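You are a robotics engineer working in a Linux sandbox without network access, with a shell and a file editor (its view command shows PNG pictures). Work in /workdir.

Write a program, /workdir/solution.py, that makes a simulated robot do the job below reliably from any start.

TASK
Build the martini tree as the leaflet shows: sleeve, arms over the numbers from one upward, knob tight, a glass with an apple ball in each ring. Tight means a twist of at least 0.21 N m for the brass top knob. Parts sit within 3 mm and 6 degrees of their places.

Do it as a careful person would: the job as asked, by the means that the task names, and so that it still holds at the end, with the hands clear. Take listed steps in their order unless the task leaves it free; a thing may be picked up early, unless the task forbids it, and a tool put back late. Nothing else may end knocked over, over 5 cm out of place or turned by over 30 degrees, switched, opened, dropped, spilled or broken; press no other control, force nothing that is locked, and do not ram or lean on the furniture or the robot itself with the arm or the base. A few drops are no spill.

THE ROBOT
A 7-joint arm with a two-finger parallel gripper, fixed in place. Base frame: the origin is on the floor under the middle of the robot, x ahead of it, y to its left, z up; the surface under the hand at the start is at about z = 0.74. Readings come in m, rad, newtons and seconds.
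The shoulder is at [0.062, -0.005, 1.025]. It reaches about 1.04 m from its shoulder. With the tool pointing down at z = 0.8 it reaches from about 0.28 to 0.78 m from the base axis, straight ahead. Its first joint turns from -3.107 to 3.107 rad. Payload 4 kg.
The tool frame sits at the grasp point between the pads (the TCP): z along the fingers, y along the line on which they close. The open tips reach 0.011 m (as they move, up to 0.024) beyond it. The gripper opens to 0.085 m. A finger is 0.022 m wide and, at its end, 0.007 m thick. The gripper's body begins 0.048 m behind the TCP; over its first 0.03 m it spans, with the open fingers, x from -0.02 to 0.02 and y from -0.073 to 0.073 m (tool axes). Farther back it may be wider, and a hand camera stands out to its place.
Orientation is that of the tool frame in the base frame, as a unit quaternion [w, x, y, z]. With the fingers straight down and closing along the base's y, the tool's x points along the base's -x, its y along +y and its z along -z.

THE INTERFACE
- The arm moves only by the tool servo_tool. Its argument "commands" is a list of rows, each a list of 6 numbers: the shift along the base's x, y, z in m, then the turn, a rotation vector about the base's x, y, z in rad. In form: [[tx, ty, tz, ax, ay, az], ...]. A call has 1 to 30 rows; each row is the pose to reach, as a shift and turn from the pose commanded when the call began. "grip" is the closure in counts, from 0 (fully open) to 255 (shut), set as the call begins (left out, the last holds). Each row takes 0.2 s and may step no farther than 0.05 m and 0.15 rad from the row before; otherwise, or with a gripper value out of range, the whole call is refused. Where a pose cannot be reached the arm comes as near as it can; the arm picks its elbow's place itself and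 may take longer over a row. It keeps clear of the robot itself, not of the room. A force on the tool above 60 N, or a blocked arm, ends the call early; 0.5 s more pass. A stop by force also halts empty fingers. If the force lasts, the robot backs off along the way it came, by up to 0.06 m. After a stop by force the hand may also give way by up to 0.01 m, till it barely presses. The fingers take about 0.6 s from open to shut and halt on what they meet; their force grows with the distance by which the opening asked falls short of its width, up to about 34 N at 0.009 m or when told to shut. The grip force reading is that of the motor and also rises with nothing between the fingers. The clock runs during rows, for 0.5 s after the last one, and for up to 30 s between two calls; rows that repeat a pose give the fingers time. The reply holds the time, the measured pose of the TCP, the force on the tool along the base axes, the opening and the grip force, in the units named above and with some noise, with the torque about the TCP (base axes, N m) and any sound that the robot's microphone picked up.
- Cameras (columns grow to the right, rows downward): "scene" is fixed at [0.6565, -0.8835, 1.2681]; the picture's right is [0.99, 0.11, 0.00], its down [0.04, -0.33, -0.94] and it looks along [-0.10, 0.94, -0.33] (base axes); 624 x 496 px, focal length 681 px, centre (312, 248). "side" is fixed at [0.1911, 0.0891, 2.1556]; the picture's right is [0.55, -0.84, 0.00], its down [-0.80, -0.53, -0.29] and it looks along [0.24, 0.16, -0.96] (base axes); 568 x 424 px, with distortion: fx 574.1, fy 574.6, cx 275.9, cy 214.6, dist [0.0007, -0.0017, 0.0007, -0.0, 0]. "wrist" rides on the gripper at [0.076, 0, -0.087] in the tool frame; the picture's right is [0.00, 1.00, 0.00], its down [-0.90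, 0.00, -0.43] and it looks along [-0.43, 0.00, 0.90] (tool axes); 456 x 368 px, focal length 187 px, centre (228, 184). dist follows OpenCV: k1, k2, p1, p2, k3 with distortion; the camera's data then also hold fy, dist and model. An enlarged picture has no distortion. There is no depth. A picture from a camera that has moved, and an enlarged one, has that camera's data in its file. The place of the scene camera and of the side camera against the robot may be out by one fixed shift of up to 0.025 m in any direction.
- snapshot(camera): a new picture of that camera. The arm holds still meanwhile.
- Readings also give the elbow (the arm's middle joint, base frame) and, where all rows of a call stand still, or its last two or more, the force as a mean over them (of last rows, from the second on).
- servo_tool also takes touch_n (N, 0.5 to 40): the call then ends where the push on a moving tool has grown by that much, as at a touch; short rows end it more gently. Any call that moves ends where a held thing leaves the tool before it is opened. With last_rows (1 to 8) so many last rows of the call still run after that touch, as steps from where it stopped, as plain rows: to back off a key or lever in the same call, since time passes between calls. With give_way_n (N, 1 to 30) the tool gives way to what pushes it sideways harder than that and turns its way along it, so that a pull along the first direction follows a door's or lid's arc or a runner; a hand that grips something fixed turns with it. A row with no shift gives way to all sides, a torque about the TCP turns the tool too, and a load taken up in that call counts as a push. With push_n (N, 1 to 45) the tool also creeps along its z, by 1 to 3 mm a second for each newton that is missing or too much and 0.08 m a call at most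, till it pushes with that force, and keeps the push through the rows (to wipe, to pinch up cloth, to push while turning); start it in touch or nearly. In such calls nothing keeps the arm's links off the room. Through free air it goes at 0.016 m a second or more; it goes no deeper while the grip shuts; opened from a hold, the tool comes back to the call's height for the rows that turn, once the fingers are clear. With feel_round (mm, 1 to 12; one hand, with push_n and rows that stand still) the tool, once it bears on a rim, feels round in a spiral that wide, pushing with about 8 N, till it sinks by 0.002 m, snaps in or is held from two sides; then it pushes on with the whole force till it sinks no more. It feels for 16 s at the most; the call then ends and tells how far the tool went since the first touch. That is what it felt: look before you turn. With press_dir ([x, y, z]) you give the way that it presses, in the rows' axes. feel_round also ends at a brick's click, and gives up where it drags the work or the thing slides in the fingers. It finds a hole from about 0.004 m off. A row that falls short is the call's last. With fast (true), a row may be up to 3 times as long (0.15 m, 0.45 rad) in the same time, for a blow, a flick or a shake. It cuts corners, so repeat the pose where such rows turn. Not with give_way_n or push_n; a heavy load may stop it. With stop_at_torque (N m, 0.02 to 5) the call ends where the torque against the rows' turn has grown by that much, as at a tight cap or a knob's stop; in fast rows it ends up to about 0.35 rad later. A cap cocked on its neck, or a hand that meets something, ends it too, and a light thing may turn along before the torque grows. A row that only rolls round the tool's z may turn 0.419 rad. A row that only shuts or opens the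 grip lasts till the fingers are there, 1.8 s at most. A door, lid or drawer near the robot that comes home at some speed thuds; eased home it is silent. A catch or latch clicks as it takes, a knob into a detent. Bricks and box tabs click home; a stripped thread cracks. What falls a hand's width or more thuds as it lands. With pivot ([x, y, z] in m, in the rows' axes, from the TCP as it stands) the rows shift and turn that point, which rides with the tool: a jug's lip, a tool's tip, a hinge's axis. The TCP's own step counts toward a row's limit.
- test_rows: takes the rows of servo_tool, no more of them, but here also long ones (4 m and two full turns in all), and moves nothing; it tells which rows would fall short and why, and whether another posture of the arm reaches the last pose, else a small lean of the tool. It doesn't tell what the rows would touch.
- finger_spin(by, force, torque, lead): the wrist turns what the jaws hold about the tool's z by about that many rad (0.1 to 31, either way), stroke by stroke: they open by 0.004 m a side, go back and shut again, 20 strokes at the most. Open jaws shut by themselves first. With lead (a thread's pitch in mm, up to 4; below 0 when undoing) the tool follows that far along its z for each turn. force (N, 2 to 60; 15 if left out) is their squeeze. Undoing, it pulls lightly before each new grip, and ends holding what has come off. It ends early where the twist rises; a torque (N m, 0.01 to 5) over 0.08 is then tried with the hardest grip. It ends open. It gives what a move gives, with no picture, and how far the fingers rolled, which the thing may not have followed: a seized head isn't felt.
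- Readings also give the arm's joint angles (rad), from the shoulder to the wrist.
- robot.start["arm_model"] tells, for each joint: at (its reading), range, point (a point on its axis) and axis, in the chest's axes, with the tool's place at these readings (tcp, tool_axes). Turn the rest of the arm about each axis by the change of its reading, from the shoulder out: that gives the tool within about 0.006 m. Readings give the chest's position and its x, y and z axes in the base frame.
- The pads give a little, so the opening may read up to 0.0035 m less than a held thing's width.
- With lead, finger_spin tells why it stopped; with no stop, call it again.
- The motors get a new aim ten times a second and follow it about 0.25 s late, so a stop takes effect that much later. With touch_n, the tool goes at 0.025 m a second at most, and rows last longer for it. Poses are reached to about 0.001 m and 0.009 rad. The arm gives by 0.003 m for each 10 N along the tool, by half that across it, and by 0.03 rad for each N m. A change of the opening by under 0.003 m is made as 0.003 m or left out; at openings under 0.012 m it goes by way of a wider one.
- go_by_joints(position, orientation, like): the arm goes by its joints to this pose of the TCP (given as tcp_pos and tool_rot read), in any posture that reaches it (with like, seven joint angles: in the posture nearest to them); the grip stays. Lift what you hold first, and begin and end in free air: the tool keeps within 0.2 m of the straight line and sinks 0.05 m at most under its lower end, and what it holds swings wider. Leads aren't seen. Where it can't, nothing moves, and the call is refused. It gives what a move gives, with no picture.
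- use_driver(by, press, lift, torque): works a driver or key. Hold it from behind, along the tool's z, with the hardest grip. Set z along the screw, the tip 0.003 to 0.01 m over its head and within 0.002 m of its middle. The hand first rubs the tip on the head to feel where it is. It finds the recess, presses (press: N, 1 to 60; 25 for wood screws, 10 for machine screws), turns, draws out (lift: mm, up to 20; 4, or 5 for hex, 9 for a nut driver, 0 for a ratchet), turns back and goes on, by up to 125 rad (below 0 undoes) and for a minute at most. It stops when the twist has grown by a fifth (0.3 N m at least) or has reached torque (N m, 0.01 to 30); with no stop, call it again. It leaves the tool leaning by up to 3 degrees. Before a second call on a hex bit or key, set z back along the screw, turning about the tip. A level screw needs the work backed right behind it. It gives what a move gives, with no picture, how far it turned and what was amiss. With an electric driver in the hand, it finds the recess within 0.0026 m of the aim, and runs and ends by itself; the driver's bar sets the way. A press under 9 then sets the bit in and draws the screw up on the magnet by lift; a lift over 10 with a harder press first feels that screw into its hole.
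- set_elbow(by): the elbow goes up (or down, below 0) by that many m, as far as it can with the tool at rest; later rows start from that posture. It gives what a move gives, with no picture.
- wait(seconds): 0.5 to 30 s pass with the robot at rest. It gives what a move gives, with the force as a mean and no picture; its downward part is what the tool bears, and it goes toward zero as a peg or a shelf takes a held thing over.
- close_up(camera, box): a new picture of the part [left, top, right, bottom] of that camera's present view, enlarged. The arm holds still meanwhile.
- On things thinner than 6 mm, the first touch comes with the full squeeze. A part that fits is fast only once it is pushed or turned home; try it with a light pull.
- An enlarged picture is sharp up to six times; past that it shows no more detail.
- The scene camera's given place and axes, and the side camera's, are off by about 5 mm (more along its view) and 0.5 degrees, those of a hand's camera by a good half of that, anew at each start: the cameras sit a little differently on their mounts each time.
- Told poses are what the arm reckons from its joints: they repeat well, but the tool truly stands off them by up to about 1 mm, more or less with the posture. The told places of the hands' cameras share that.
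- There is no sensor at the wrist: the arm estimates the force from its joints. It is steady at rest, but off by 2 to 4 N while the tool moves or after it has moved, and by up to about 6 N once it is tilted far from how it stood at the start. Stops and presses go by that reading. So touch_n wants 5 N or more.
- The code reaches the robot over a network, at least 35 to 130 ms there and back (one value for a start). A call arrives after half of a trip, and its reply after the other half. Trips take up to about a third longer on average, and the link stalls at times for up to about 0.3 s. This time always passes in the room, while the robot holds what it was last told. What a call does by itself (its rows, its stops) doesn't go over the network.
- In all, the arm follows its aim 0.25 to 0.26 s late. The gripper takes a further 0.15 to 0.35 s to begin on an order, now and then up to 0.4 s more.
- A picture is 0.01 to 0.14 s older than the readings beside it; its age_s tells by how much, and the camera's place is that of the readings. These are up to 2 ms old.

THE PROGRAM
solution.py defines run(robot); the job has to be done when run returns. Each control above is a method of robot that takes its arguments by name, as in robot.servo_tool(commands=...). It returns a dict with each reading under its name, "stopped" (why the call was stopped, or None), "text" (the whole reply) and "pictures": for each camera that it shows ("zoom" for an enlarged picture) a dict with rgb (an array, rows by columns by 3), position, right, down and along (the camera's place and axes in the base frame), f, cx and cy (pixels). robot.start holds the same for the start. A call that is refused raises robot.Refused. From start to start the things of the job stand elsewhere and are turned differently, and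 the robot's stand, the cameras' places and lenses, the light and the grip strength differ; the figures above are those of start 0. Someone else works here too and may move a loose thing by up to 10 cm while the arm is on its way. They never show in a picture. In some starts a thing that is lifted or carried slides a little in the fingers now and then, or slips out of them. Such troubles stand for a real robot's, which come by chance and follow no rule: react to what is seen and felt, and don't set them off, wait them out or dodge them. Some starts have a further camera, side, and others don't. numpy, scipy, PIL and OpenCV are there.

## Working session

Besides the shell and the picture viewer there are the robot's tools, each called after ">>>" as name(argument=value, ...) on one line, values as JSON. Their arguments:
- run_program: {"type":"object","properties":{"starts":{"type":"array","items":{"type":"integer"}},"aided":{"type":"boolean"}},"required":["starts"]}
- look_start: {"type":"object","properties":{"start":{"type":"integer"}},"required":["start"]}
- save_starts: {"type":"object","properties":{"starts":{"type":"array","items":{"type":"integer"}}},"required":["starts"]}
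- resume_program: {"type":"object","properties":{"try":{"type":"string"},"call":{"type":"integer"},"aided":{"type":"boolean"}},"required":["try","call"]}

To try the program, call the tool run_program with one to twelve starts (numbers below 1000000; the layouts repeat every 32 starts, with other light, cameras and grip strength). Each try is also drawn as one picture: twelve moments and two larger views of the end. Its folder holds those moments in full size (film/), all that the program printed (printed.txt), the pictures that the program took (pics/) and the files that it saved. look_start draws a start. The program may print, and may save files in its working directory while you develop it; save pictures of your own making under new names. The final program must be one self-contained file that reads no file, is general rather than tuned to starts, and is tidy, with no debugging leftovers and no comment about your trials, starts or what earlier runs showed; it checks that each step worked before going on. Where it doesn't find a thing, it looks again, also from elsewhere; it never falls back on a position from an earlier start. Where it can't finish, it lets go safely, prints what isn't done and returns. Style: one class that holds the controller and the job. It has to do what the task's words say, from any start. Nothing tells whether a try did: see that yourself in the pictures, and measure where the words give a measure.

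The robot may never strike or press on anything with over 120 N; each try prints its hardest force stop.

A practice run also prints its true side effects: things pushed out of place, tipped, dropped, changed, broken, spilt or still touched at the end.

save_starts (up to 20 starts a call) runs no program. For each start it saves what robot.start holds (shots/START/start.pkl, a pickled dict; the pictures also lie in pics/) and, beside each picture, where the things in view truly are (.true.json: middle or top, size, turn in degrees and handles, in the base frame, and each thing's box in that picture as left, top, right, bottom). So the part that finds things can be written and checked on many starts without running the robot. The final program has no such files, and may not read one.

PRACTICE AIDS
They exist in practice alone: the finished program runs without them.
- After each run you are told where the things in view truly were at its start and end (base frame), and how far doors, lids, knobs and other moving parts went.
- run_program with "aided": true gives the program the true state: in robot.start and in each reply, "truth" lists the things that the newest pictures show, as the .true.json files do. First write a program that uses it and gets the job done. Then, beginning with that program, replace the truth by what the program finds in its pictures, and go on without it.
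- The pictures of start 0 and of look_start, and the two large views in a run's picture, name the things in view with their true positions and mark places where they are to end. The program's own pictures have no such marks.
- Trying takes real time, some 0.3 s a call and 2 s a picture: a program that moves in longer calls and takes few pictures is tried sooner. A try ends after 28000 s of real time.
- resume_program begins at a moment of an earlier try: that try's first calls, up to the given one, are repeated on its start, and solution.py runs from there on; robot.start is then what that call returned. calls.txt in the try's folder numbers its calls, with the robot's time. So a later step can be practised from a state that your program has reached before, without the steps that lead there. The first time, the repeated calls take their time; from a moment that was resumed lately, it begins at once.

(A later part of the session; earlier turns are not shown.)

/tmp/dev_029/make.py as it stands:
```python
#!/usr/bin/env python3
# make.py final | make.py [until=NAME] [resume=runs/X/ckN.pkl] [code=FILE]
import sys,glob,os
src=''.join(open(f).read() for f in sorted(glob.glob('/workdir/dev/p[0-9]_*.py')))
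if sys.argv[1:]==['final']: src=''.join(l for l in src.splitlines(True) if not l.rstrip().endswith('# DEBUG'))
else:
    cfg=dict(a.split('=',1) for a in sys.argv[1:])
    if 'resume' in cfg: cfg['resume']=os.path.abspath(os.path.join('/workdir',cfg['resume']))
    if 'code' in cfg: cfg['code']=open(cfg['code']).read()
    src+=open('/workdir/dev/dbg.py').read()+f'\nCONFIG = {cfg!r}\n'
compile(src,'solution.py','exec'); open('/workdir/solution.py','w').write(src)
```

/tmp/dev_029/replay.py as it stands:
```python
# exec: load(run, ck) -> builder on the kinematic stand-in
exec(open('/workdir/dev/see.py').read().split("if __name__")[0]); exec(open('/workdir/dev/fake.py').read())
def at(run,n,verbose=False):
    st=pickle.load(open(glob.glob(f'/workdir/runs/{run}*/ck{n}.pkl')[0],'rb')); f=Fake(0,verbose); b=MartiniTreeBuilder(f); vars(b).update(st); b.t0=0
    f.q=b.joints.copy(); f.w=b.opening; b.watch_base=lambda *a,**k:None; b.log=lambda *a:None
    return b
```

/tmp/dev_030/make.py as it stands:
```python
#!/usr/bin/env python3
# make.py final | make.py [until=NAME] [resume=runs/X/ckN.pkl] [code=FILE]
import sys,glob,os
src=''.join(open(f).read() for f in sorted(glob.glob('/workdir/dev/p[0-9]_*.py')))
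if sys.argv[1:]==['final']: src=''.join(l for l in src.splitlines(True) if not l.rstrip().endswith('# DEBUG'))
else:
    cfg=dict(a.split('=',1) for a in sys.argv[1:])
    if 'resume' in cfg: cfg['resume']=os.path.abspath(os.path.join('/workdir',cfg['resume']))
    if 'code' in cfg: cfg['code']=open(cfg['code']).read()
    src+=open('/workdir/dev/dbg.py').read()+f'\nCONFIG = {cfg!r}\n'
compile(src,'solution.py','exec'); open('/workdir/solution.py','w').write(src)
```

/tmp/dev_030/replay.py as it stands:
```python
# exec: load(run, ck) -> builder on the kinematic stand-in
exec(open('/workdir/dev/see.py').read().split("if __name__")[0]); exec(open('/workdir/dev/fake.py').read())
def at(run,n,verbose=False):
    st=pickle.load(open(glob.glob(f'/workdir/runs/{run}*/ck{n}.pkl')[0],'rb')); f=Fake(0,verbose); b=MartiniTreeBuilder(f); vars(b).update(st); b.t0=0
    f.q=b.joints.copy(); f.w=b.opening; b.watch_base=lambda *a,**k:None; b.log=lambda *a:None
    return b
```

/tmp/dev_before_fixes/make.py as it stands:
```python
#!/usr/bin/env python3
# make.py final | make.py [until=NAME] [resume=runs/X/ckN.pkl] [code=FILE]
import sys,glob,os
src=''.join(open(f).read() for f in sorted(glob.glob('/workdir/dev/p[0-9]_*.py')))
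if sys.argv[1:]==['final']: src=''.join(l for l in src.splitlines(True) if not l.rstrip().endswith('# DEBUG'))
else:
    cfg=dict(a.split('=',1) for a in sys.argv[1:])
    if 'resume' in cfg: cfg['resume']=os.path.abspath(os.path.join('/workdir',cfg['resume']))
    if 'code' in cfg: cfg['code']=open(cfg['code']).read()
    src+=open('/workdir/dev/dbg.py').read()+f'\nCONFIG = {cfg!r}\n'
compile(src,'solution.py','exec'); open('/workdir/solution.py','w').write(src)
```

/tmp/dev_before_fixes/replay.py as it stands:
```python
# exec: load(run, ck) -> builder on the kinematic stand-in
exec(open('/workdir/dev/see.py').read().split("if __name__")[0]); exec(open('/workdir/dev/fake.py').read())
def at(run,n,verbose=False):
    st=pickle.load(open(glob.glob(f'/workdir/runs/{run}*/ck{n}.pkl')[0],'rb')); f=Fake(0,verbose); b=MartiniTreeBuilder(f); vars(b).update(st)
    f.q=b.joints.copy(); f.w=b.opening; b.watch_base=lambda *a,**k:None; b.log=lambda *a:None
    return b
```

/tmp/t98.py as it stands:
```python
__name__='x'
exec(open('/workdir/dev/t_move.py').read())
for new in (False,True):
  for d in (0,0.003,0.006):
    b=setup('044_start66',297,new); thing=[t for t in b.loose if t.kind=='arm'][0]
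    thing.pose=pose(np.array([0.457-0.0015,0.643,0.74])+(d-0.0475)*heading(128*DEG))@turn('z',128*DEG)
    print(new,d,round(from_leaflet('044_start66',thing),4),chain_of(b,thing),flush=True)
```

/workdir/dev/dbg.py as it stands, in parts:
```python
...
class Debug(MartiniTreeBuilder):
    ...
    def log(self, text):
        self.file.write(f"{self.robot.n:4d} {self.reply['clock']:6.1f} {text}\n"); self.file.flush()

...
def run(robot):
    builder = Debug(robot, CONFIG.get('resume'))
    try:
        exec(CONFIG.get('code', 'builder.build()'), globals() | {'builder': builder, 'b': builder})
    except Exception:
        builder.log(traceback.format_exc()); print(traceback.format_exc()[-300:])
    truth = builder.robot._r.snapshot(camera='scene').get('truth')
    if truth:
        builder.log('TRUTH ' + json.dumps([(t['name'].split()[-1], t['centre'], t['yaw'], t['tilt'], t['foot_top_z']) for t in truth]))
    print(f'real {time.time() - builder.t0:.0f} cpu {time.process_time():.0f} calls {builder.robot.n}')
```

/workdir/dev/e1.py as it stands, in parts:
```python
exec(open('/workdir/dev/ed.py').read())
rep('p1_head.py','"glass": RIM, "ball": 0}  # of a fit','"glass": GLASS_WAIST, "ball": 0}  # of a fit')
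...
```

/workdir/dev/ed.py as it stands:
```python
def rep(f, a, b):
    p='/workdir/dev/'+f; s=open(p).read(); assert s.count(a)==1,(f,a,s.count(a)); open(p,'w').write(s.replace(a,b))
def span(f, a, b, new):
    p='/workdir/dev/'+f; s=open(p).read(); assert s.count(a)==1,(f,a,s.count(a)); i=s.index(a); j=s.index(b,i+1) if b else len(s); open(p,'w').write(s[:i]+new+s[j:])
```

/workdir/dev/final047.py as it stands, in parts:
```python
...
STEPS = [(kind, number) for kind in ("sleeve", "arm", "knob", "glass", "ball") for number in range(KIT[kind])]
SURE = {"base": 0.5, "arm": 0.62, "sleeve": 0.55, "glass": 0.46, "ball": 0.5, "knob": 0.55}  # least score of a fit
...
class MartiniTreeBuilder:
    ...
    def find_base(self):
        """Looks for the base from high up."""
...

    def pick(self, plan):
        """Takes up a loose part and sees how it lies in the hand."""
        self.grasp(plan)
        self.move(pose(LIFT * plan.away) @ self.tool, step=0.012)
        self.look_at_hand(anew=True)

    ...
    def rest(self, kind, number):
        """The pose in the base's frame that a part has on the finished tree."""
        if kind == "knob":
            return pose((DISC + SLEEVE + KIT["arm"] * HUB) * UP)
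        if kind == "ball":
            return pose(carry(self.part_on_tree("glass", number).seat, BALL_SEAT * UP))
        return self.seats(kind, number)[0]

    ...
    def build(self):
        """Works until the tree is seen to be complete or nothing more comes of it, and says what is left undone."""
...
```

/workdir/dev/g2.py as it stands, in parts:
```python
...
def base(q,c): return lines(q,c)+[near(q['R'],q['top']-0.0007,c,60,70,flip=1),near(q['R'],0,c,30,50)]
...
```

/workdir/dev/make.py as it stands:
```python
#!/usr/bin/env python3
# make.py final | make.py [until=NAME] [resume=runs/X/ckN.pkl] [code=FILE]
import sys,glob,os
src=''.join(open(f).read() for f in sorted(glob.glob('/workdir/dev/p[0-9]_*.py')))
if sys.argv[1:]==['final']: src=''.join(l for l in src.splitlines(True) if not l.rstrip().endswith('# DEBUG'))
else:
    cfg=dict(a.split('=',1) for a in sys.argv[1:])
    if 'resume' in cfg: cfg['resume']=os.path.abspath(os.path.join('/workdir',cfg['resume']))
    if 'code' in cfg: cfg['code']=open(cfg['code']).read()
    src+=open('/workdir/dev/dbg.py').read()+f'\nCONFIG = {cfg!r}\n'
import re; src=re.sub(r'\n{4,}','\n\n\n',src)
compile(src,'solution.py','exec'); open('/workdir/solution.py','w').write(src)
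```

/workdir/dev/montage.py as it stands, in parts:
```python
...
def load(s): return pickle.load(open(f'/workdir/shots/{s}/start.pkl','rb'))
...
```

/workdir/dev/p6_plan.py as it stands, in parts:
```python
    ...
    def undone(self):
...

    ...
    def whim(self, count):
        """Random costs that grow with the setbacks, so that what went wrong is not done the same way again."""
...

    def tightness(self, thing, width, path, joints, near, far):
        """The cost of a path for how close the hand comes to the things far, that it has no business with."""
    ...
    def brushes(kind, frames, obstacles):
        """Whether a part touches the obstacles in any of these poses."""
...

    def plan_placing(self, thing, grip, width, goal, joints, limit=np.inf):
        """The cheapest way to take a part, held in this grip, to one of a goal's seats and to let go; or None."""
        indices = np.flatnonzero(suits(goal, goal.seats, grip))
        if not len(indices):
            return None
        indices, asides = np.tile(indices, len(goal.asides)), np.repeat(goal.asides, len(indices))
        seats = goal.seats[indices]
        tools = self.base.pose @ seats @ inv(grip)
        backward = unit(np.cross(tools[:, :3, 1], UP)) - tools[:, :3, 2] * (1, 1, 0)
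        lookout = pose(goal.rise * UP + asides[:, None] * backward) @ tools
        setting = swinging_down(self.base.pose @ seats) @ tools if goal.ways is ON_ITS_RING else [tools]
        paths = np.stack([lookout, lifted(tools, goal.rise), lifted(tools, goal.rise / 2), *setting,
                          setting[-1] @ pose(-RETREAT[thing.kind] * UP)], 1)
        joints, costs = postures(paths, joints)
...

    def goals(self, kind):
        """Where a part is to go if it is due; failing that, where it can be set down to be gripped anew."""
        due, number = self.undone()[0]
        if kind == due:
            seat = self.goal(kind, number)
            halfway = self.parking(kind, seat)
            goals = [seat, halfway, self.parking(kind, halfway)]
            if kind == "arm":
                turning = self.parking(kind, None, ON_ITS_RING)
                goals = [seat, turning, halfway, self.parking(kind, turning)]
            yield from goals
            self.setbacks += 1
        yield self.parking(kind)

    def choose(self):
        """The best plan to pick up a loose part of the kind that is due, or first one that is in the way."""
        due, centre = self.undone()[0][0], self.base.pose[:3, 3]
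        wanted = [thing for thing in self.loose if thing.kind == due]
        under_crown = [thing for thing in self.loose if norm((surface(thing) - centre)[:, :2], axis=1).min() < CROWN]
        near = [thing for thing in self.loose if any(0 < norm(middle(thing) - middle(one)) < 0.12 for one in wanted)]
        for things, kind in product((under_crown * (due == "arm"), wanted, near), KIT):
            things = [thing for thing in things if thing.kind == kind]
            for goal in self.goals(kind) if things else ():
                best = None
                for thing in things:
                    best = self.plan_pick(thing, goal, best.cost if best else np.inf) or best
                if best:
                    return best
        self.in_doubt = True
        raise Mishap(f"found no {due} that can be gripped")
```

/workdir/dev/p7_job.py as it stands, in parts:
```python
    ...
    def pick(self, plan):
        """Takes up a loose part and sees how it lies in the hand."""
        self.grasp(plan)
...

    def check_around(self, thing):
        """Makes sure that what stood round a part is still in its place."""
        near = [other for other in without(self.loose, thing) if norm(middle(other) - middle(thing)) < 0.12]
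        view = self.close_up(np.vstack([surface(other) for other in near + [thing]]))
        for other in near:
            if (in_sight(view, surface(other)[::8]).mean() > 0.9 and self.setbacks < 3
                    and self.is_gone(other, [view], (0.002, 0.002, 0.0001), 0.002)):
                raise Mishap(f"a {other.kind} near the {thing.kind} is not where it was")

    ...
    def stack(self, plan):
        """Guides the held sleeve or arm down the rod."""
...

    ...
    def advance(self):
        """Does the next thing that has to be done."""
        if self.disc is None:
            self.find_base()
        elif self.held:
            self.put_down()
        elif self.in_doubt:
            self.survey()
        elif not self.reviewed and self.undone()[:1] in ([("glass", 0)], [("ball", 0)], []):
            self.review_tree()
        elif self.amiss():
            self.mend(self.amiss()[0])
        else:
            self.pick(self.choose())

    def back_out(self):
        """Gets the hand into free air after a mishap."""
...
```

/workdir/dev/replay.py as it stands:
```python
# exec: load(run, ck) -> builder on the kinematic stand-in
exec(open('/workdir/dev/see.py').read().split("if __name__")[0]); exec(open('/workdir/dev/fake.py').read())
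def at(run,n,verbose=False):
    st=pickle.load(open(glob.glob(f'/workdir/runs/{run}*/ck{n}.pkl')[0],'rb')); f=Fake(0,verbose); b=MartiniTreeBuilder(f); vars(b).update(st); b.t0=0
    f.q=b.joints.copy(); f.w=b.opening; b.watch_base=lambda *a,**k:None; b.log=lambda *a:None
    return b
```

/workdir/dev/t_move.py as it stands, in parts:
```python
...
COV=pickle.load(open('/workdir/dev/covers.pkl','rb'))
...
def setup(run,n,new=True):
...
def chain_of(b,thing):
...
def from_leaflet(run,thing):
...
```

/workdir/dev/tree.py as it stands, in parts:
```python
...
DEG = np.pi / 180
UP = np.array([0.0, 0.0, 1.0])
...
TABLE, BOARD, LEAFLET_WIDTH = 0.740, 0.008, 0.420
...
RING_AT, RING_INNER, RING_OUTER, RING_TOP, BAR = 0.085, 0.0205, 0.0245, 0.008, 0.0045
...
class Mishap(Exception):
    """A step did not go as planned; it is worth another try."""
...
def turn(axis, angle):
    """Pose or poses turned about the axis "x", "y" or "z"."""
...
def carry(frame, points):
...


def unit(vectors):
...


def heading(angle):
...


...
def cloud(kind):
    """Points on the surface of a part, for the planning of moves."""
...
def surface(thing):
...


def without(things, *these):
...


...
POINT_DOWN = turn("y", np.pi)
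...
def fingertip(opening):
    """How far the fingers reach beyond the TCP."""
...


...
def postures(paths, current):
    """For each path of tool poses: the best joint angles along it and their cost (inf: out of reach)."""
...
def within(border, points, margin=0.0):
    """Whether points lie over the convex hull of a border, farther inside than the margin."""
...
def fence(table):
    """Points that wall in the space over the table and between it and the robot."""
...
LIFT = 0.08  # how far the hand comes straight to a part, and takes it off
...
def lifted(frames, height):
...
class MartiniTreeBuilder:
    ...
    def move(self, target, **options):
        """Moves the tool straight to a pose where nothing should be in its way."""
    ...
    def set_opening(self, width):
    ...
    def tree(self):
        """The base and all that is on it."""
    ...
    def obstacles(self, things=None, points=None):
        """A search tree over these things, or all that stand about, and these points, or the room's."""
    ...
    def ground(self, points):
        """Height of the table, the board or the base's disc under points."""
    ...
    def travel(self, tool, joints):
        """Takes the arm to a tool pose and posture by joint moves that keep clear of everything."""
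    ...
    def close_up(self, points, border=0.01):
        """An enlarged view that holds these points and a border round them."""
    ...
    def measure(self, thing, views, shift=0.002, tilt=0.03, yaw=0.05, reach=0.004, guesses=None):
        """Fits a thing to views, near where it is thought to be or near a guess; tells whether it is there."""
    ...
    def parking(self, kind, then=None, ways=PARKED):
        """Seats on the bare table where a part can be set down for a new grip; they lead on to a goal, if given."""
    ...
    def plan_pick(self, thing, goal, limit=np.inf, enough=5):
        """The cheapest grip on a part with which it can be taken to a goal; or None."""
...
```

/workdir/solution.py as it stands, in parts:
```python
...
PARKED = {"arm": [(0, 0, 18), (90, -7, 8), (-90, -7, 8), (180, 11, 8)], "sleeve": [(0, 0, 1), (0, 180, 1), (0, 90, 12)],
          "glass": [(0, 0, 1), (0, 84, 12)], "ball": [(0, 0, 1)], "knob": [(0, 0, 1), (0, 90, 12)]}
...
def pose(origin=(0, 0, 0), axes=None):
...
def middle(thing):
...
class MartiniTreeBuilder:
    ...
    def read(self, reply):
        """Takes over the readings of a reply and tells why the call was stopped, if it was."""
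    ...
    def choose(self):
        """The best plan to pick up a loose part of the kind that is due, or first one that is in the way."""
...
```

```bash
cd /workdir; export OMP_NUM_THREADS=1; ls /tmp/move_*; grep -h "'arm'" /tmp/dr[12].txt | grep -v "up\[-\?0\. .* 1\. *\]" | cut -c1-170; cat > /tmp/tl.py <<'E'
__name__='x'
exec(open('/workdir/dev/t_move.py').read())
for f in sys.argv[1:]:
    run,n,kind,P=pickle.load(open(f,'rb')); b=setup(run,n)
    thing=[t for t in b.loose if t.kind==kind][0]; b.loose=[t for t in b.loose if t.kind!=kind]+[thing]; thing.pose=P
    print(f,run,n)
    for hop in range(9):
        try: p=b.choose()
        except Mishap as e: print('  NONE'); break
        g=p.placing.goal; name=lambda g:'-' if g is None else 'tree' if g.ways is None else ('park' if g.ways is PARKED else 'turn')+'>'+name(g.then)
        grip=inv(p.path[-1])@p.thing.pose
        print('  ',p.thing.kind,middle(p.thing).round(2),'up',p.thing.pose[2,:3].round(1),name(g),f'cost {p.cost:.1f}','tool z in part',grip[2,:3].round(1),'closing',grip[1,:3].round(1),'setbacks',b.setbacks,flush=True)
        if g.ways is not PARKED: break
        p.thing.pose=b.base.pose@p.placing.seat
E
python /tmp/tl.py $(ls /tmp/move_1[12]_{0,75,85}.pkl 2>/dev/null)
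```

```text
/tmp/move_11_0.pkl
/tmp/move_11_37.pkl
/tmp/move_11_72.pkl
/tmp/move_11_75.pkl
/tmp/move_11_82.pkl
/tmp/move_12_85.pkl
/tmp/move_12_92.pkl
/tmp/move_1_120.pkl
/tmp/move_2_210.pkl
FAIL0 ('044_start66', 'arm', '0') at [0.23 0.42 0.77] r0.48 dbase 0.30 dleaf 0.200 up[0.1 1.  0. ] ['arm7', 'arm7', 'arm7', 'arm8', 'arm5']  25s
ok   ('045_start85', 'arm', '2') at [0.51 0.21 0.77] r0.56 dbase 0.26 dleaf 0.117 up[0.1 1.  0. ] ['arm7', 'tree5']  1s
ok   ('045_start75', 'arm', '4') at [0.49 0.69 0.76] r0.84 dbase 0.36 dleaf 0.138 up[0.1 1.  0. ] ['arm7', 'tree4']  1s
ok   ('044_start69', 'arm', '4') at [0.34 0.5  0.76] r0.61 dbase 0.11 dleaf 0.075 up[ 0.1 -1.   0. ] ['tree4']  0s
ok   ('046_start90', 'arm', '4') at [0.27 0.39 0.76] r0.47 dbase 0.26 dleaf 0.180 up[-0.2  0.  -1. ] ['tree9(turn)']  0s
ok   ('045_start82', 'arm', '2') at [0.24 0.52 0.77] r0.57 dbase 0.28 dleaf 0.169 up[0.1 1.  0. ] ['tree5']  0s
ok   ('046_start99', 'arm', '1') at [0.22 0.5  0.77] r0.55 dbase 0.36 dleaf 0.143 up[ 0.1 -1.   0. ] ['tree3']  0s
ok   ('045_start87', 'arm', '0') at [0.34 0.29 0.76] r0.44 dbase 0.16 dleaf 0.186 up[0.1 1.  0. ] ['arm1', 'tree2']  2s
ok   ('044_start69', 'arm', '3') at [0.22 0.26 0.76] r0.34 dbase 0.21 dleaf 0.312 up[ 0.1 -1.   0. ] ['arm7', 'tree6']  1s
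FAIL75 ('045_start86', 'arm', '1') at [0.19 0.64 0.77] r0.67 dbase 0.25 dleaf 0.139 up[0.1 1.  0. ] ['arm6', 'arm6', 'arm6', 'arm8', 'arm7']  49s
ok   ('045_start86', 'arm', '1') at [0.24 0.61 0.77] r0.65 dbase 0.20 dleaf 0.125 up[ 0.1 -1.   0. ] ['arm7', 'tree8']  1s
ok   ('044_start62', 'arm', '0') at [0.47 0.02 0.77] r0.47 dbase 0.22 dleaf 0.141 up[0.1 1.  0. ] ['tree5']  0s
ok   ('046_start96', 'arm', '0') at [0.3  0.55 0.77] r0.63 dbase 0.24 dleaf 0.125 up[ 0.1 -1.   0. ] ['tree5']  0s
ok   ('046_start109', 'arm', '4') at [0.24 0.4  0.75] r0.47 dbase 0.12 dleaf 0.185 up[-0.2  0.  -1. ] ['arm10', 'arm4', 'tree11(turn)']  13s
ok   ('045_start78', 'arm', '0') at [0.29 0.45 0.76] r0.54 dbase 0.33 dleaf 0.197 up[-0.2  0.  -1. ] ['tree8(turn)']  1s
ok   ('046_start96', 'arm', '2') at [0.31 0.52 0.77] r0.61 dbase 0.21 dleaf 0.128 up[0.1 1.  0. ] ['arm7', 'tree8']  2s
ok   ('046_start109', 'arm', '4') at [0.13 0.52 0.76] r0.53 dbase 0.25 dleaf 0.231 up[-0.2  0.  -1. ] ['arm5', 'tree9(turn)']  9s
ok   ('046_start103', 'arm', '1') at [0.36 0.21 0.76] r0.41 dbase 0.14 dleaf 0.277 up[0.1 1.  0. ] ['tree6']  0s
ok   ('046_start111', 'arm', '3') at [0.1  0.58 0.76] r0.59 dbase 0.32 dleaf 0.283 up[-0.2  0.  -1. ] ['tree12(turn)']  0s
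ok   ('044_start62', 'arm', '0') at [0.42 0.01 0.76] r0.42 dbase 0.23 dleaf 0.178 up[-0.2  0.  -1. ] ['tree9(turn)']  0s
ok   ('044_start73', 'arm', '4') at [0.26 0.61 0.77] r0.66 dbase 0.24 dleaf 0.129 up[ 0.1 -1.   0. ] ['tree7']  0s
ok   ('044_start72', 'arm', '0') at [0.36 0.55 0.76] r0.66 dbase 0.28 dleaf 0.060 up[-0.2  0.  -1. ] ['tree9(turn)']  0s
FAIL85 ('046_start123', 'arm', '3') at [0.31 0.43 0.77] r0.53 dbase 0.32 dleaf 0.234 up[0.1 1.  0. ] ['arm6', 'arm7', 'arm8', 'arm8', 'arm8']  29s
ok   ('044_start74', 'arm', '3') at [0.37 0.39 0.76] r0.54 dbase 0.16 dleaf 0.155 up[0.1 1.  0. ] ['tree5']  0s
ok   ('046_start99', 'arm', '4') at [0.38 0.62 0.76] r0.73 dbase 0.33 dleaf 0.042 up[0.1 1.  0. ] ['arm8', 'tree7']  2s
ok   ('045_start84', 'arm', '4') at [0.09 0.5  0.76] r0.50 dbase 0.23 dleaf 0.263 up[0.1 1.  0. ] ['arm6', 'arm3', 'tree3']  13s
ok   ('046_start123', 'arm', '3') at [0.43 0.26 0.75] r0.50 dbase 0.15 dleaf 0.234 up[-0.2  0.  -1. ] ['arm9', 'tree10(turn)']  4s
ok   ('045_start82', 'arm', '3') at [0.14 0.41 0.77] r0.44 dbase 0.32 dleaf 0.278 up[ 0.1 -1.   0. ] ['arm7', 'tree6']  1s
ok   ('046_start103', 'arm', '1') at [0.33 0.18 0.76] r0.38 dbase 0.17 dleaf 0.269 up[0.1 1.  0. ] ['tree5']  0s
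/tmp/move_11_0.pkl 044_start66 168
   arm [0.23 0.42 0.77] up [0.1 1.  0. ] park>- cost 6.7 tool z in part [-0.1 -0.9  0.3] closing [-1.   0.1 -0. ] setbacks 1
   arm [0.13 0.52 0.76] up [0.1 1.  0. ] park>- cost 7.2 tool z in part [-0.1 -1.   0.1] closing [ 1.  -0.1  0. ] setbacks 2
   arm [ 0.8  -0.1   0.76] up [0.1 1.  0. ] park>- cost 6.8 tool z in part [-0.1 -1.   0.1] closing [ 1.  -0.1  0. ] setbacks 3
   arm [ 0.81 -0.1   0.76] up [0.1 1.  0. ] park>- cost 8.0 tool z in part [-0.1 -1.   0.1] closing [ 1.  -0.1  0. ] setbacks 4
   arm [0.13 0.52 0.76] up [0.1 1.  0. ] park>tree cost 5.5 tool z in part [-0.1 -0.6 -0.8] closing [ 1.  -0.1  0. ] setbacks 4
   arm [ 0.81 -0.09  0.75] up [0. 0. 1.] tree cost 8.3 tool z in part [ 0.6 -0.4 -0.7] closing [ 0.6  0.8 -0. ] setbacks 4
/tmp/move_11_75.pkl 045_start86 207
   arm [0.19 0.64 0.77] up [0.1 1.  0. ] park>- cost 6.3 tool z in part [-0.6 -0.8 -0. ] closing [ 0.  0. -1.] setbacks 1
   arm [0.66 0.1  0.76] up [0.1 1.  0. ] park>- cost 6.1 tool z in part [-0.1 -1.  -0.1] closing [-1.   0.1  0. ] setbacks 2
   arm [0.66 0.09 0.76] up [0.1 1.  0. ] park>- cost 5.9 tool z in part [-0.1 -1.  -0.1] closing [-1.   0.1 -0. ] setbacks 3
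   arm [0.66 0.1  0.76] up [0.1 1.  0. ] park>- cost 7.5 tool z in part [-0.1 -1.  -0.1] closing [-1.   0.1  0. ] setbacks 4
   arm [0.64 0.1  0.76] up [0.1 1.  0. ] park>- cost 6.9 tool z in part [-0.2 -1.  -0. ] closing [ 0.  0. -1.] setbacks 5
   arm [ 0.63 -0.02  0.76] up [0.1 1.  0. ] park>tree cost 5.8 tool z in part [-0.1 -0.6 -0.8] closing [ 1.  -0.1  0. ] setbacks 5
   arm [-0.01  0.75  0.75] up [ 0. -0.  1.] tree cost 7.4 tool z in part [-0.6 -0.1 -0.8] closing [ 0.1 -1.  -0. ] setbacks 5
/tmp/move_12_85.pkl 046_start123 282
   arm [0.31 0.43 0.77] up [0.1 1.  0. ] park>- cost 6.3 tool z in part [-0.6 -0.8 -0. ] closing [-0.  0. -1.] setbacks 1
   arm [0.16 0.49 0.76] up [0.1 1.  0. ] park>- cost 6.9 tool z in part [-0.4 -0.9 -0. ] closing [ 0.  0. -1.] setbacks 2
   arm [0.16 0.49 0.76] up [0.1 1.  0. ] park>- cost 7.6 tool z in part [-0.7 -0.7 -0. ] closing [ 0.  0. -1.] setbacks 3
   arm [0.24 0.58 0.76] up [0.1 1.  0. ] park>- cost 7.6 tool z in part [-0.7 -0.7 -0. ] closing [-0. -0. -1.] setbacks 4
   arm [0.24 0.58 0.76] up [0.1 1.  0. ] park>- cost 7.6 tool z in part [-0.7 -0.7 -0. ] closing [-0. -0. -1.] setbacks 5
   arm [0.24 0.58 0.76] up [0.1 1.  0. ] park>tree cost 3.0 tool z in part [-0.1 -0.6 -0.8] closing [-1.   0.1 -0. ] setbacks 5
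   arm [0.16 0.49 0.75] up [ 0. -0.  1.] tree cost 3.0 tool z in part [ 0.1  0.1 -1. ] closing [ 0.9 -0.5 -0. ] setbacks 5
```

```bash
cd /workdir; export OMP_NUM_THREADS=1; cat > /tmp/t98b.py <<'E'
__name__='x'
exec(open('/workdir/dev/t_move.py').read())
def trim(c,by):
    rows=int(np.argmax(norm(np.diff(c,axis=0),axis=1)>0.009))+1; side=unit(c[rows]-c[0]); u=(c-c[0])@side
    return c+np.outer(by*(1-2*u/u.max()),side)
cases=[('044_start66',297,'arm',pose(np.array([0.457-0.0015,0.643,0.74])+(d-0.0475)*heading(128*DEG))@turn('z',128*DEG)) for d in (-0.006,-0.003,0)]
cases+=[pickle.load(open(f,'rb')) for f in ('/tmp/move_1_120.pkl','/tmp/move_2_210.pkl')]
A0=AROUND.copy(); H0=holds
for run,n,kind,P in cases:
  for by in (0,0.002):
    out=[]
    for phase in (0,5,10):
        b=setup(run,n); b.fixtures=np.vstack([trim(COV[run][0],by),fence(b.table)])
        thing=[t for t in b.loose if t.kind==kind][0]; b.loose=[t for t in b.loose if t.kind!=kind]+[thing]; thing.pose=P
        def holds(t,leans):
            global AROUND
            AROUND=turn('z',phase*DEG)@A0
            try: return H0(t,leans)
            finally: AROUND=A0
        p=b.plan_pick(thing,b.parking(kind))
        out.append(None if p is None else (round(p.cost,1),p.path[-1][:3,2].round(2).tolist()))
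    print(run,round(from_leaflet(run,thing),4),'trim',by,out,flush=True)
E
timeout 500 python /tmp/t98b.py
```

```text
044_start66 0.008 trim 0 [None, None, None]
044_start66 0.008 trim 0.002 [None, None, None]
044_start66 0.011 trim 0 [None, None, None]
044_start66 0.011 trim 0.002 [None, None, None]
044_start66 0.014 trim 0 [None, None, None]
044_start66 0.014 trim 0.002 [(np.float64(4.0), [0.54, -0.22, -0.81]), None, None]
044_start65 0.0086 trim 0 [None, None, None]
044_start65 0.0086 trim 0.002 [None, None, None]
045_start76 0.0048 trim 0 [None, None, None]
045_start76 0.0048 trim 0.002 [None, None, None]
```

```bash
cd /workdir; export OMP_NUM_THREADS=1; cat > /tmp/e42.py <<'E'
exec(open('/workdir/dev/ed.py').read())
rep('p6_plan.py','''    def goals(self, kind):
''','''    def plan_drag(self, thing):
        """The cheapest way to draw an arm along the table, ring first, with the shut fingers in its ring; or None."""
        if thing.pose[2, 2] < 0.99:
            return None
        others, ring = without(self.tree() + self.loose, thing), carry(thing.pose, (RING_AT, 0, 0)) * (1, 1, 0)
        leans = np.array([0, -8, 8, -16, 16, -22, 22]) * DEG
        tips = pose(ring + np.outer(TABLE + 0.0022 + 0.011 * abs(np.sin(leans)), UP))
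        hooks = (tips @ AROUND[:, None] @ turn("y", leans) @ POINT_DOWN @ pose(-fingertip(0) * UP)).reshape(-1, 4, 4)
        paths = []
        for swerve in np.array([0, -35, 35, -70, 70]) * DEG:
            pull = 0.06 * carry(turn("z", swerve), thing.pose[:3, 0] * (1, 1, 0))
            swept = pose(np.linspace(pull / 6, pull, 6)) @ thing.pose
            points = np.vstack([carry(frame, cloud("arm")) for frame in swept])
            if (within(self.table, points, 0.02).all() and self.ground(points).max() == TABLE
                    and not self.brushes("arm", swept, self.obstacles(others, []))):
                drawn = pose(pull) @ hooks
                paths.extend(np.stack([lifted(hooks, LIFT), hooks, drawn, lifted(drawn, LIFT)], 1))
        if not paths:
            return None
        joints, costs = postures(np.array(paths), self.joints)
        costs += [40 * (1 + path[0][2, 2]) + 10 * abs(norm(path[-1][:2, 3]) - 0.55) for path in paths]
        costs += self.whim(len(costs))
        near, far = self.obstacles([], []), self.obstacles(others)
        return next((Record(thing=thing, path=paths[i], joints=joints[i]) for i in np.argsort(costs)
                     if np.isfinite(costs[i]) and self.tightness(thing, 0, paths[i], joints[i], near, far) < 3), None)

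    def goals(self, kind):
''')
rep('p6_plan.py','''that is due, or first one that is in the way."""''','''that is due, or first one in the way; or None."""''')
rep('p6_plan.py','''        self.in_doubt = True
        raise Mishap(f"found no {due} that can be gripped")
''','''        return None
''')
rep('p7_job.py','''    def check_around(self, thing):
''','''    def draw_out(self):
        """The last resort where no grip was found: draws an arm whose hub is hemmed in into the open."""
        due, self.in_doubt = self.undone()[0][0], True
        plan = next(filter(None, (self.plan_drag(thing) for thing in self.loose if thing.kind == due == "arm")), None)
        if plan is None:
            raise Mishap(f"found no {due} that can be gripped")
        above, hooked, drawn, clear = plan.path
        self.set_opening(0)
        self.travel(above, plan.joints[0])
        self.way_out = self.tool
        if not self.measure(plan.thing, [self.close_up(surface(plan.thing))], (0.002, 0.002, 0.001), 0.012):
            raise Mishap("the arm is not where it was")
        self.move(hooked, touch=8)
        self.way_out = clear
        self.move(drawn, touch=10)
        self.move(clear)

    def check_around(self, thing):
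''')
rep('p7_job.py','''        else:
            self.pick(self.choose())
''','''        elif plan := self.choose():
            self.pick(plan)
        else:
            self.draw_out()
''')
E
python /tmp/e42.py
python - <<'E'
s=open('/workdir/dev/t_move.py').read()
s=s.replace('''        try: p=b.choose()
        except Mishap as e: chain.append('NONE'); break
''','''        p=b.choose()
        if p is None:
            d=thing.kind=='arm' and b.plan_drag(thing)
            if not d: chain.append('NONE'); break
            pull=(d.path[2]-d.path[1])[:3,3]; chain.append(f'drag{pull.round(2)} lean{np.degrees(np.arccos(-d.path[0][2,2])):.0f}'); thing.pose=pose(0.8*pull)@thing.pose; continue
''')
open('/workdir/dev/t_move.py','w').write(s)
E
cat > /tmp/t98c.py <<'E'
__name__='x'
exec(open('/workdir/dev/t_move.py').read())
cases=[('044_start66',297,'arm',pose(np.array([0.457-0.0015,0.643,0.74])+(d-0.0475)*heading(128*DEG))@turn('z',128*DEG)) for d in (-0.012,-0.006,0)]
cases+=[pickle.load(open(f,'rb')) for f in ('/tmp/move_1_120.pkl','/tmp/move_2_210.pkl')]
for run,n,kind,P in cases:
    b=setup(run,n); thing=[t for t in b.loose if t.kind==kind][0]; b.loose=[t for t in b.loose if t.kind!=kind]+[thing]; thing.pose=P; t=time.time()
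    print(run,round(from_leaflet(run,thing),4),carry(P,(RING_AT,0,0)).round(2),chain_of(b,thing),round(time.time()-t),flush=True)
E
timeout 500 python /tmp/t98c.py; ls runs/047_start98/pics | grep -E "^(49[0-9])_"
```

```text
044_start66 0.002 [0.44 0.66 0.74] ['drag[-0.06 -0.02  0.  ] lean8', 'tree2'] 4
044_start66 0.008 [0.44 0.67 0.74] ['drag[-0.06 -0.02  0.  ] lean16', 'tree2'] 4
044_start66 0.014 [0.43 0.67 0.74] ['drag[-0.06 -0.02  0.  ] lean16', 'tree2'] 4
044_start65 0.0086 [0.72 0.18 0.74] ['drag[-0.06 -0.01  0.  ] lean0', 'drag[-0.03  0.05  0.  ] lean0', 'tree2'] 9
045_start76 0.0048 [0.49 0.75 0.74] ['NONE'] 3
492_zoom.json
492_zoom.png
493_scene.json
493_scene.png
494_zoom.json
494_zoom.png
496_scene.json
496_scene.png
497_zoom.json
497_zoom.png
```

```bash
cd /workdir; export OMP_NUM_THREADS=1; python - <<'E'
exec(open('/workdir/dev/ed.py').read())
rep('p6_plan.py','np.array([0, -8, 8, -16, 16, -22, 22]) * DEG','np.array([0, -8, 8, -15, 15, -22, 22, -30, 30]) * DEG')
rep('dbg.py','''    builder = Debug(robot, CONFIG.get('resume'))
''','''    if 'wrist' not in robot.start.get('pictures', {}) and not CONFIG.get('resume'):
        robot.start['pictures'] = robot.snapshot(camera='wrist')['pictures']
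    builder = Debug(robot, CONFIG.get('resume'))
''')
rep('dbg.py','''    def pick(self, plan):
''','''    def draw_out(self):
        self.log('DRAW OUT'); super().draw_out()

    def pick(self, plan):
''')
E
timeout 300 python /tmp/t98c.py | tail -2
cat > /tmp/c_98.py <<'E'
SURE['base'] = 0.3
b.find_base()
SURE['base'] = 0.5
b.mounted = [Record(kind=k, number=n, seat=b.rest(k, n)) for k, n in STEPS[:5]]
b.plan_drag_tried = False
plain = b.choose
def choose():
    if not b.plan_drag_tried:
        b.plan_drag_tried = True
        b.log(f'hub grip found: {plain() is not None}')
        return None
    return plain()
b.choose = choose
Debug.SKIP += ('choose',)
b.build()
E
python dev/make.py code=/tmp/c_98.py until='knob 0'
```

```text
044_start65 0.0086 [0.72 0.18 0.74] ['drag[-0.06 -0.01  0.  ] lean0', 'drag[-0.03  0.05  0.  ] lean0', 'tree2'] 10
045_start76 0.0048 [0.49 0.75 0.74] ['NONE'] 3
```

>>> resume_program(try="047_start98", call=495)

```text
start 98: the program ran to its end; ended at 1350 s after 442 calls; force stops 0; side effects: none; picture: runs/048_start98/film.png
truly, at the start (base frame, m): martini tree base middle [0.487, 0.268, 0.858], turned 48.0 degrees; long brass sleeve middle [0.465, 0.462, 0.783], turned 161.0 degrees; brass tree arm middle [0.105, 0.399, 0.762], turned 155.0 degrees; tasting glass middle [0.838, 0.214, 0.782], turned 42.0 degrees; apple ball middle [0.641, -0.009, 0.759], turned 167.0 degrees; brass tree arm middle [0.234, 0.393, 0.762], turned 135.0 degrees; tasting glass middle [0.649, 0.089, 0.79], turned -45.0 degrees; apple ball middle [0.545, -0.029, 0.759], turned 45.0 degrees; brass tree arm middle [0.277, 0.437, 0.762], turned 135.0 degrees; tasting glass middle [0.589, 0.029, 0.79], turned -45.0 degrees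; apple ball middle [0.659, -0.089, 0.759], turned 119.0 degrees; brass tree arm middle [0.321, 0.481, 0.762], turned 135.0 degrees; tasting glass middle [0.891, 0.048, 0.763], turned 60.0 degrees; apple ball middle [0.592, -0.043, 0.759], turned 122.0 degrees; brass tree arm middle [0.399, 0.624, 0.754], turned 118.0 degrees; tasting glass middle [0.635, 0.201, 0.763], turned 49.0 degrees
truly, at the end (base frame, m): martini tree base middle [0.487, 0.268, 0.858], turned 48.0 degrees; long brass sleeve middle [0.486, 0.268, 0.789], turned 102.0 degrees; brass tree arm middle [0.467, 0.224, 0.921], turned -114.0 degrees; tasting glass middle [0.838, 0.214, 0.782], turned 42.0 degrees; apple ball middle [0.641, -0.009, 0.759], turned 167.0 degrees; brass tree arm middle [0.522, 0.236, 0.838], turned -42.0 degrees; tasting glass middle [0.649, 0.089, 0.79], turned -45.0 degrees; apple ball middle [0.545, -0.029, 0.759], turned 45.0 degrees; brass tree arm middle [0.439, 0.271, 0.894], turned 176.0 degrees; tasting glass middle [0.589, 0.029, 0.79], turned -45.0 degrees; apple ball middle [0.659, -0.089, 0.759], turned 119.0 degrees; brass tree arm middle [0.477, 0.315, 0.866], turned 101.0 degrees; tasting glass middle [0.891, 0.048, 0.763], turned 60.0 degrees; apple ball middle [0.592, -0.043, 0.759], turned 122.0 degrees; brass tree arm middle [0.467, 0.224, 0.949], turned -114.0 degrees; tasting glass middle [0.225, 0.62, 0.782], turned 34.0 degrees
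Trying again: found no arm that can be gripped.
Trying again: the arm is not in its place on the tree.
string>", line 15, in <module>
  File "solution.py", line 2022, in build
    self.advance()
    ~~~~~~~~~~~~^^
  File "solution.py", line 2131, in advance
    if step == CONFIG.get('until'): raise SystemError('until')
                                    ^^^^^^^^^^^^^^^^^^^^^^^^^^
SystemError: until

real 587 cpu 152 calls 439
```

```bash
cd /workdir; grep -E "STOCK|DRAW|MISHAP|hub grip|CHECKPOINT|PICK" runs/048_start98/log.txt | cut -c1-330
```

```text
  18  737.3 CHECKPOINT ck18 STEP arm 4  real 19 cpu 2
 109  816.1 STOCK 12 a0.84[289. 270. 755.]<22 g0.81[588.  29. 798.]<1 g0.74[649.  89. 798.]<1 g0.65[224. 619. 790.]<0 g0.61[897.  43. 764.]<83 g0.52[838. 214. 790.]<1 b0.84[592. -43. 758.]<2 b0.84[504.  11. 750.]<3 b0.83[658. -89. 757.]<0 b0.83[544. -29. 758.]<7 b0.82[640.  -9. 758.]<3 k0.81[357. 360. 765.]<1
 109  816.1 CHECKPOINT ck109 STEP arm 4  real 104 cpu 30
 109  816.1 hub grip found: True
 109  816.1 DRAW OUT
 109  816.1 MISHAP found no arm that can be gripped
 110  841.4 CHECKPOINT ck110 STEP arm 4  real 115 cpu 31
 185  923.0 STOCK 12 g0.73[589.  29. 798.]<1 g0.72[648.  89. 798.]<1 g0.64[224. 620. 791.]<0 g0.65[896.  43. 763.]<83 g0.55[838. 214. 790.]<0 a0.87[290. 270. 755.]<22 b0.82[658. -89. 758.]<1 b0.80[504.  11. 751.]<8 b0.80[592. -43. 759.]<2 b0.79[544. -29. 758.]<5 b0.78[640.  -9. 758.]<6 k0.80[357. 360. 765.]<1
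 185  923.0 CHECKPOINT ck185 STEP arm 4  real 204 cpu 65
 185  923.0 PICK arm at [289.6 270.1 755. ] cost 2.3 lean 36 
 202  968.0 CHECKPOINT ck202 STEP arm 4 held arm real 231 cpu 67
 219  999.6 MISHAP the arm is not in its place on the tree
 221 1002.8 CHECKPOINT ck221 STEP arm 4  real 267 cpu 70
 297 1087.7 STOCK 12 g0.72[588.  29. 798.]<1 g0.72[648.  88. 798.]<1 g0.58[223. 619. 790.]<1 g0.66[897.  44. 763.]<83 g0.53[837. 214. 791.]<1 a0.84[455. 641. 748.]<0 b0.81[504.  11. 750.]<5 b0.79[592. -43. 759.]<1 b0.79[544. -29. 758.]<1 b0.79[658. -89. 758.]<2 b0.75[640.  -9. 759.]<4 k0.76[357. 360. 766.]<1
 309 1127.7 CHECKPOINT ck309 STEP arm 4  real 384 cpu 108
 309 1127.7 DRAW OUT
 317 1149.9 CHECKPOINT ck317 STEP arm 4  real 400 cpu 112
 392 1251.2 STOCK 12 a0.85[414. 634. 748.]<0 g0.74[588.  29. 798.]<1 g0.70[648.  89. 798.]<1 g0.63[897.  44. 762.]<84 g0.58[224. 619. 791.]<0 g0.50[838. 214. 790.]<0 b0.84[504.  12. 750.]<6 b0.81[658. -89. 758.]<7 b0.80[592. -43. 758.]<1 b0.79[544. -29. 758.]<6 b0.73[640.  -9. 758.]<4 k0.79[357. 360. 765.]<2
 404 1292.1 CHECKPOINT ck404 STEP arm 4  real 532 cpu 147
 404 1292.1 PICK arm at [414.3 633.8 748.5] cost 2.4 lean 48 
 421 1318.4 CHECKPOINT ck421 STEP arm 4 held arm real 551 cpu 148
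```

View /workdir/runs/048_start98/film.png

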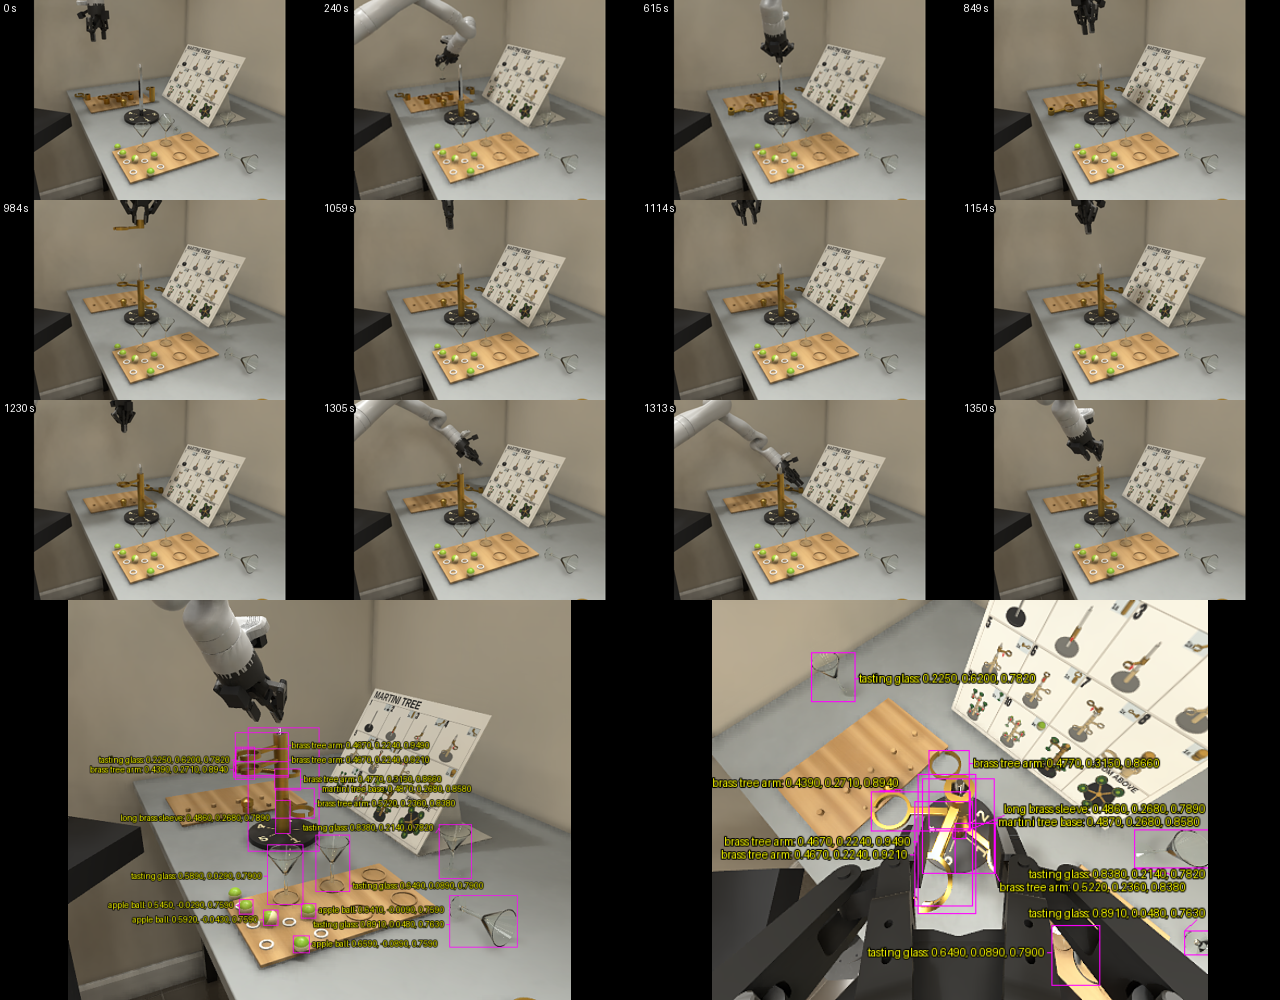

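```bash
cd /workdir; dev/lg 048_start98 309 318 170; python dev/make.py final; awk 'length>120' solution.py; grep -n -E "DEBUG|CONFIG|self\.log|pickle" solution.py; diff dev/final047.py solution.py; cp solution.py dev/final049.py
```

```text
 309 1127.7 SEE 30 knob 0.80 d[ 0.1 0.2 -1.3] r[-0.8 -0.8 -0.9] at[357.1 360.3 746.4] tilt 1.1
 309 1127.7 CHECKPOINT ck309 STEP arm 4 
 309 1127.7 DRAW OUT
 310 1127.7 sv [0. 0. 0. 0. 0. 0.] {'grip': 255} -> p[ 432.8 245.8 1111.3] F[-3.5 -0.2 1. ] w0.0/25
 314 1140.5 SEE 31 arm 0.87 d[ 0.4 -0.1 -0.1] r[ 0.1 -0.3 0.1] at[487.6 606.8 739.9] tilt 0.1
 315 1140.5 sv [ -0.4 0.2 -80.1 1.3 -2.9 -1.2] {'touch_n': 8} -> p[424.4 663. 768.2] F[-1.7 -0.7 0.8] w0.0/25
 316 1145.1 sv [-55. -23.8 0.1 0. 1.6 -0.2] {'touch_n': 10} -> p[369.2 639.3 769.2] F[-2.1 1.2 1.8] w0.0/25
 317 1148.3 sv [ 0.2 -0. 79.8 -0.2 2.2 -0.4] {} -> p[369.6 638.9 847.8] F[-2.7 -0.6 0.7] w0.0/25
 317 1149.9 CHECKPOINT ck317 STEP arm 4 
25c25
< TABLE, BOARD = 0.740, 0.008
---
> TABLE, BOARD, LEAFLET_WIDTH = 0.740, 0.008, 0.420
848a849,861
> def paper_sides(views, printed, sideways):
>     """How far a leaflet reaches to its two sides: past its printed points, to where the light paper ends."""
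>     offsets = printed @ sideways
>     across = np.arange(-0.44, 0.44, 0.001) + offsets.mean()
>     rows = (printed - np.outer(offsets, sideways))[::len(printed) // 25, None]
>     light = np.nan_to_num(colours(views, rows + across[:, None] * sideways).mean(2))
>     rise, span = gaussian_filter1d(np.median(light, 0), 2, order=1), round(1000 * LEAFLET_WIDTH)
>     lefts = across[:-span]
>     off_the_paper = np.maximum(lefts - offsets.min(), offsets.max() - lefts - LEAFLET_WIDTH).clip(0.015)
>     left = lefts[(rise[:-span] - rise[span:] - 1000 * off_the_paper).argmax()]
>     return min(left, offsets.min()), max(left + LEAFLET_WIDTH, offsets.max())
> 
> 
867a881
>         points = points[abs((points - centre) @ axes[2]) > 0.03]
870c884
<         left, right = np.sort((sheet - centre) @ sideways)[[0, -1]]
---
>         left, right = paper_sides(views, sheet, sideways) - centre @ sideways
873c887
<         widths = np.arange(left - 0.028, right + 0.032, 0.008)
---
>         widths = np.linspace(left - 0.005, right + 0.005, 55)
1552c1566,1567
<         far = self.obstacles(without(self.tree() + self.loose, thing))
---
>         others = without(self.tree() + self.loose, thing)
>         far, in_the_way = self.obstacles(others), self.obstacles(others, [])
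1563c1578
<                     thing.kind, pose(np.outer(np.linspace(0.02, LIFT, 7), option.away)) @ thing.pose, far)):
---
>                     thing.kind, pose(np.outer(np.linspace(0.02, LIFT, 7), option.away)) @ thing.pose, in_the_way)):
1571a1587,1612
>     def plan_drag(self, thing):
>         """The cheapest way to draw an arm along the table, ring first, with the shut fingers in its ring; or None."""
>         if thing.pose[2, 2] < 0.99:
>             return None
>         others, ring = without(self.tree() + self.loose, thing), carry(thing.pose, (RING_AT, 0, 0)) * (1, 1, 0)
>         leans = np.array([0, -8, 8, -15, 15, -22, 22, -30, 30]) * DEG
>         tips = pose(ring + np.outer(TABLE + 0.0022 + 0.011 * abs(np.sin(leans)), UP))
>         hooks = (tips @ AROUND[:, None] @ turn("y", leans) @ POINT_DOWN @ pose(-fingertip(0) * UP)).reshape(-1, 4, 4)
>         paths = []
>         for swerve in np.array([0, -35, 35, -70, 70]) * DEG:
>             pull = 0.06 * carry(turn("z", swerve), thing.pose[:3, 0] * (1, 1, 0))
>             swept = pose(np.linspace(pull / 6, pull, 6)) @ thing.pose
>             points = np.vstack([carry(frame, cloud("arm")) for frame in swept])
>             if (within(self.table, points, 0.02).all() and self.ground(points).max() == TABLE
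>                     and not self.brushes("arm", swept, self.obstacles(others, []))):
>                 drawn = pose(pull) @ hooks
>                 paths.extend(np.stack([lifted(hooks, LIFT), hooks, drawn, lifted(drawn, LIFT)], 1))
>         if not paths:
>             return None
>         joints, costs = postures(np.array(paths), self.joints)
>         costs += [40 * (1 + path[0][2, 2]) + 10 * abs(norm(path[-1][:2, 3]) - 0.55) for path in paths]
>         costs += self.whim(len(costs))
>         near, far = self.obstacles([], []), self.obstacles(others)
>         return next((Record(thing=thing, path=paths[i], joints=joints[i]) for i in np.argsort(costs)
>                      if np.isfinite(costs[i]) and self.tightness(thing, 0, paths[i], joints[i], near, far) < 3), None)
> 
1587c1628
<         """The best plan to pick up a loose part of the kind that is due, or first one that is in the way."""
---
>         """The best plan to pick up a loose part of the kind that is due, or first one in the way; or None."""
1600,1601c1641
<         self.in_doubt = True
<         raise Mishap(f"found no {due} that can be gripped")
---
>         return None
1636a1677,1693
>     def draw_out(self):
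>         """The last resort where no grip was found: draws an arm whose hub is hemmed in into the open."""
>         due, self.in_doubt = self.undone()[0][0], True
>         plan = next(filter(None, (self.plan_drag(thing) for thing in self.loose if thing.kind == due == "arm")), None)
>         if plan is None:
>             raise Mishap(f"found no {due} that can be gripped")
>         above, hooked, drawn, clear = plan.path
>         self.set_opening(0)
>         self.travel(above, plan.joints[0])
>         self.way_out = self.tool
>         if not self.measure(plan.thing, [self.close_up(surface(plan.thing))], (0.002, 0.002, 0.001), 0.012):
>             raise Mishap("the arm is not where it was")
>         self.move(hooked, touch=8)
>         self.way_out = clear
>         self.move(drawn, touch=10)
>         self.move(clear)
> 
1938a1996,1997
>         elif plan := self.choose():
>             self.pick(plan)
1940c1999
<             self.pick(self.choose())
---
>             self.draw_out()
```

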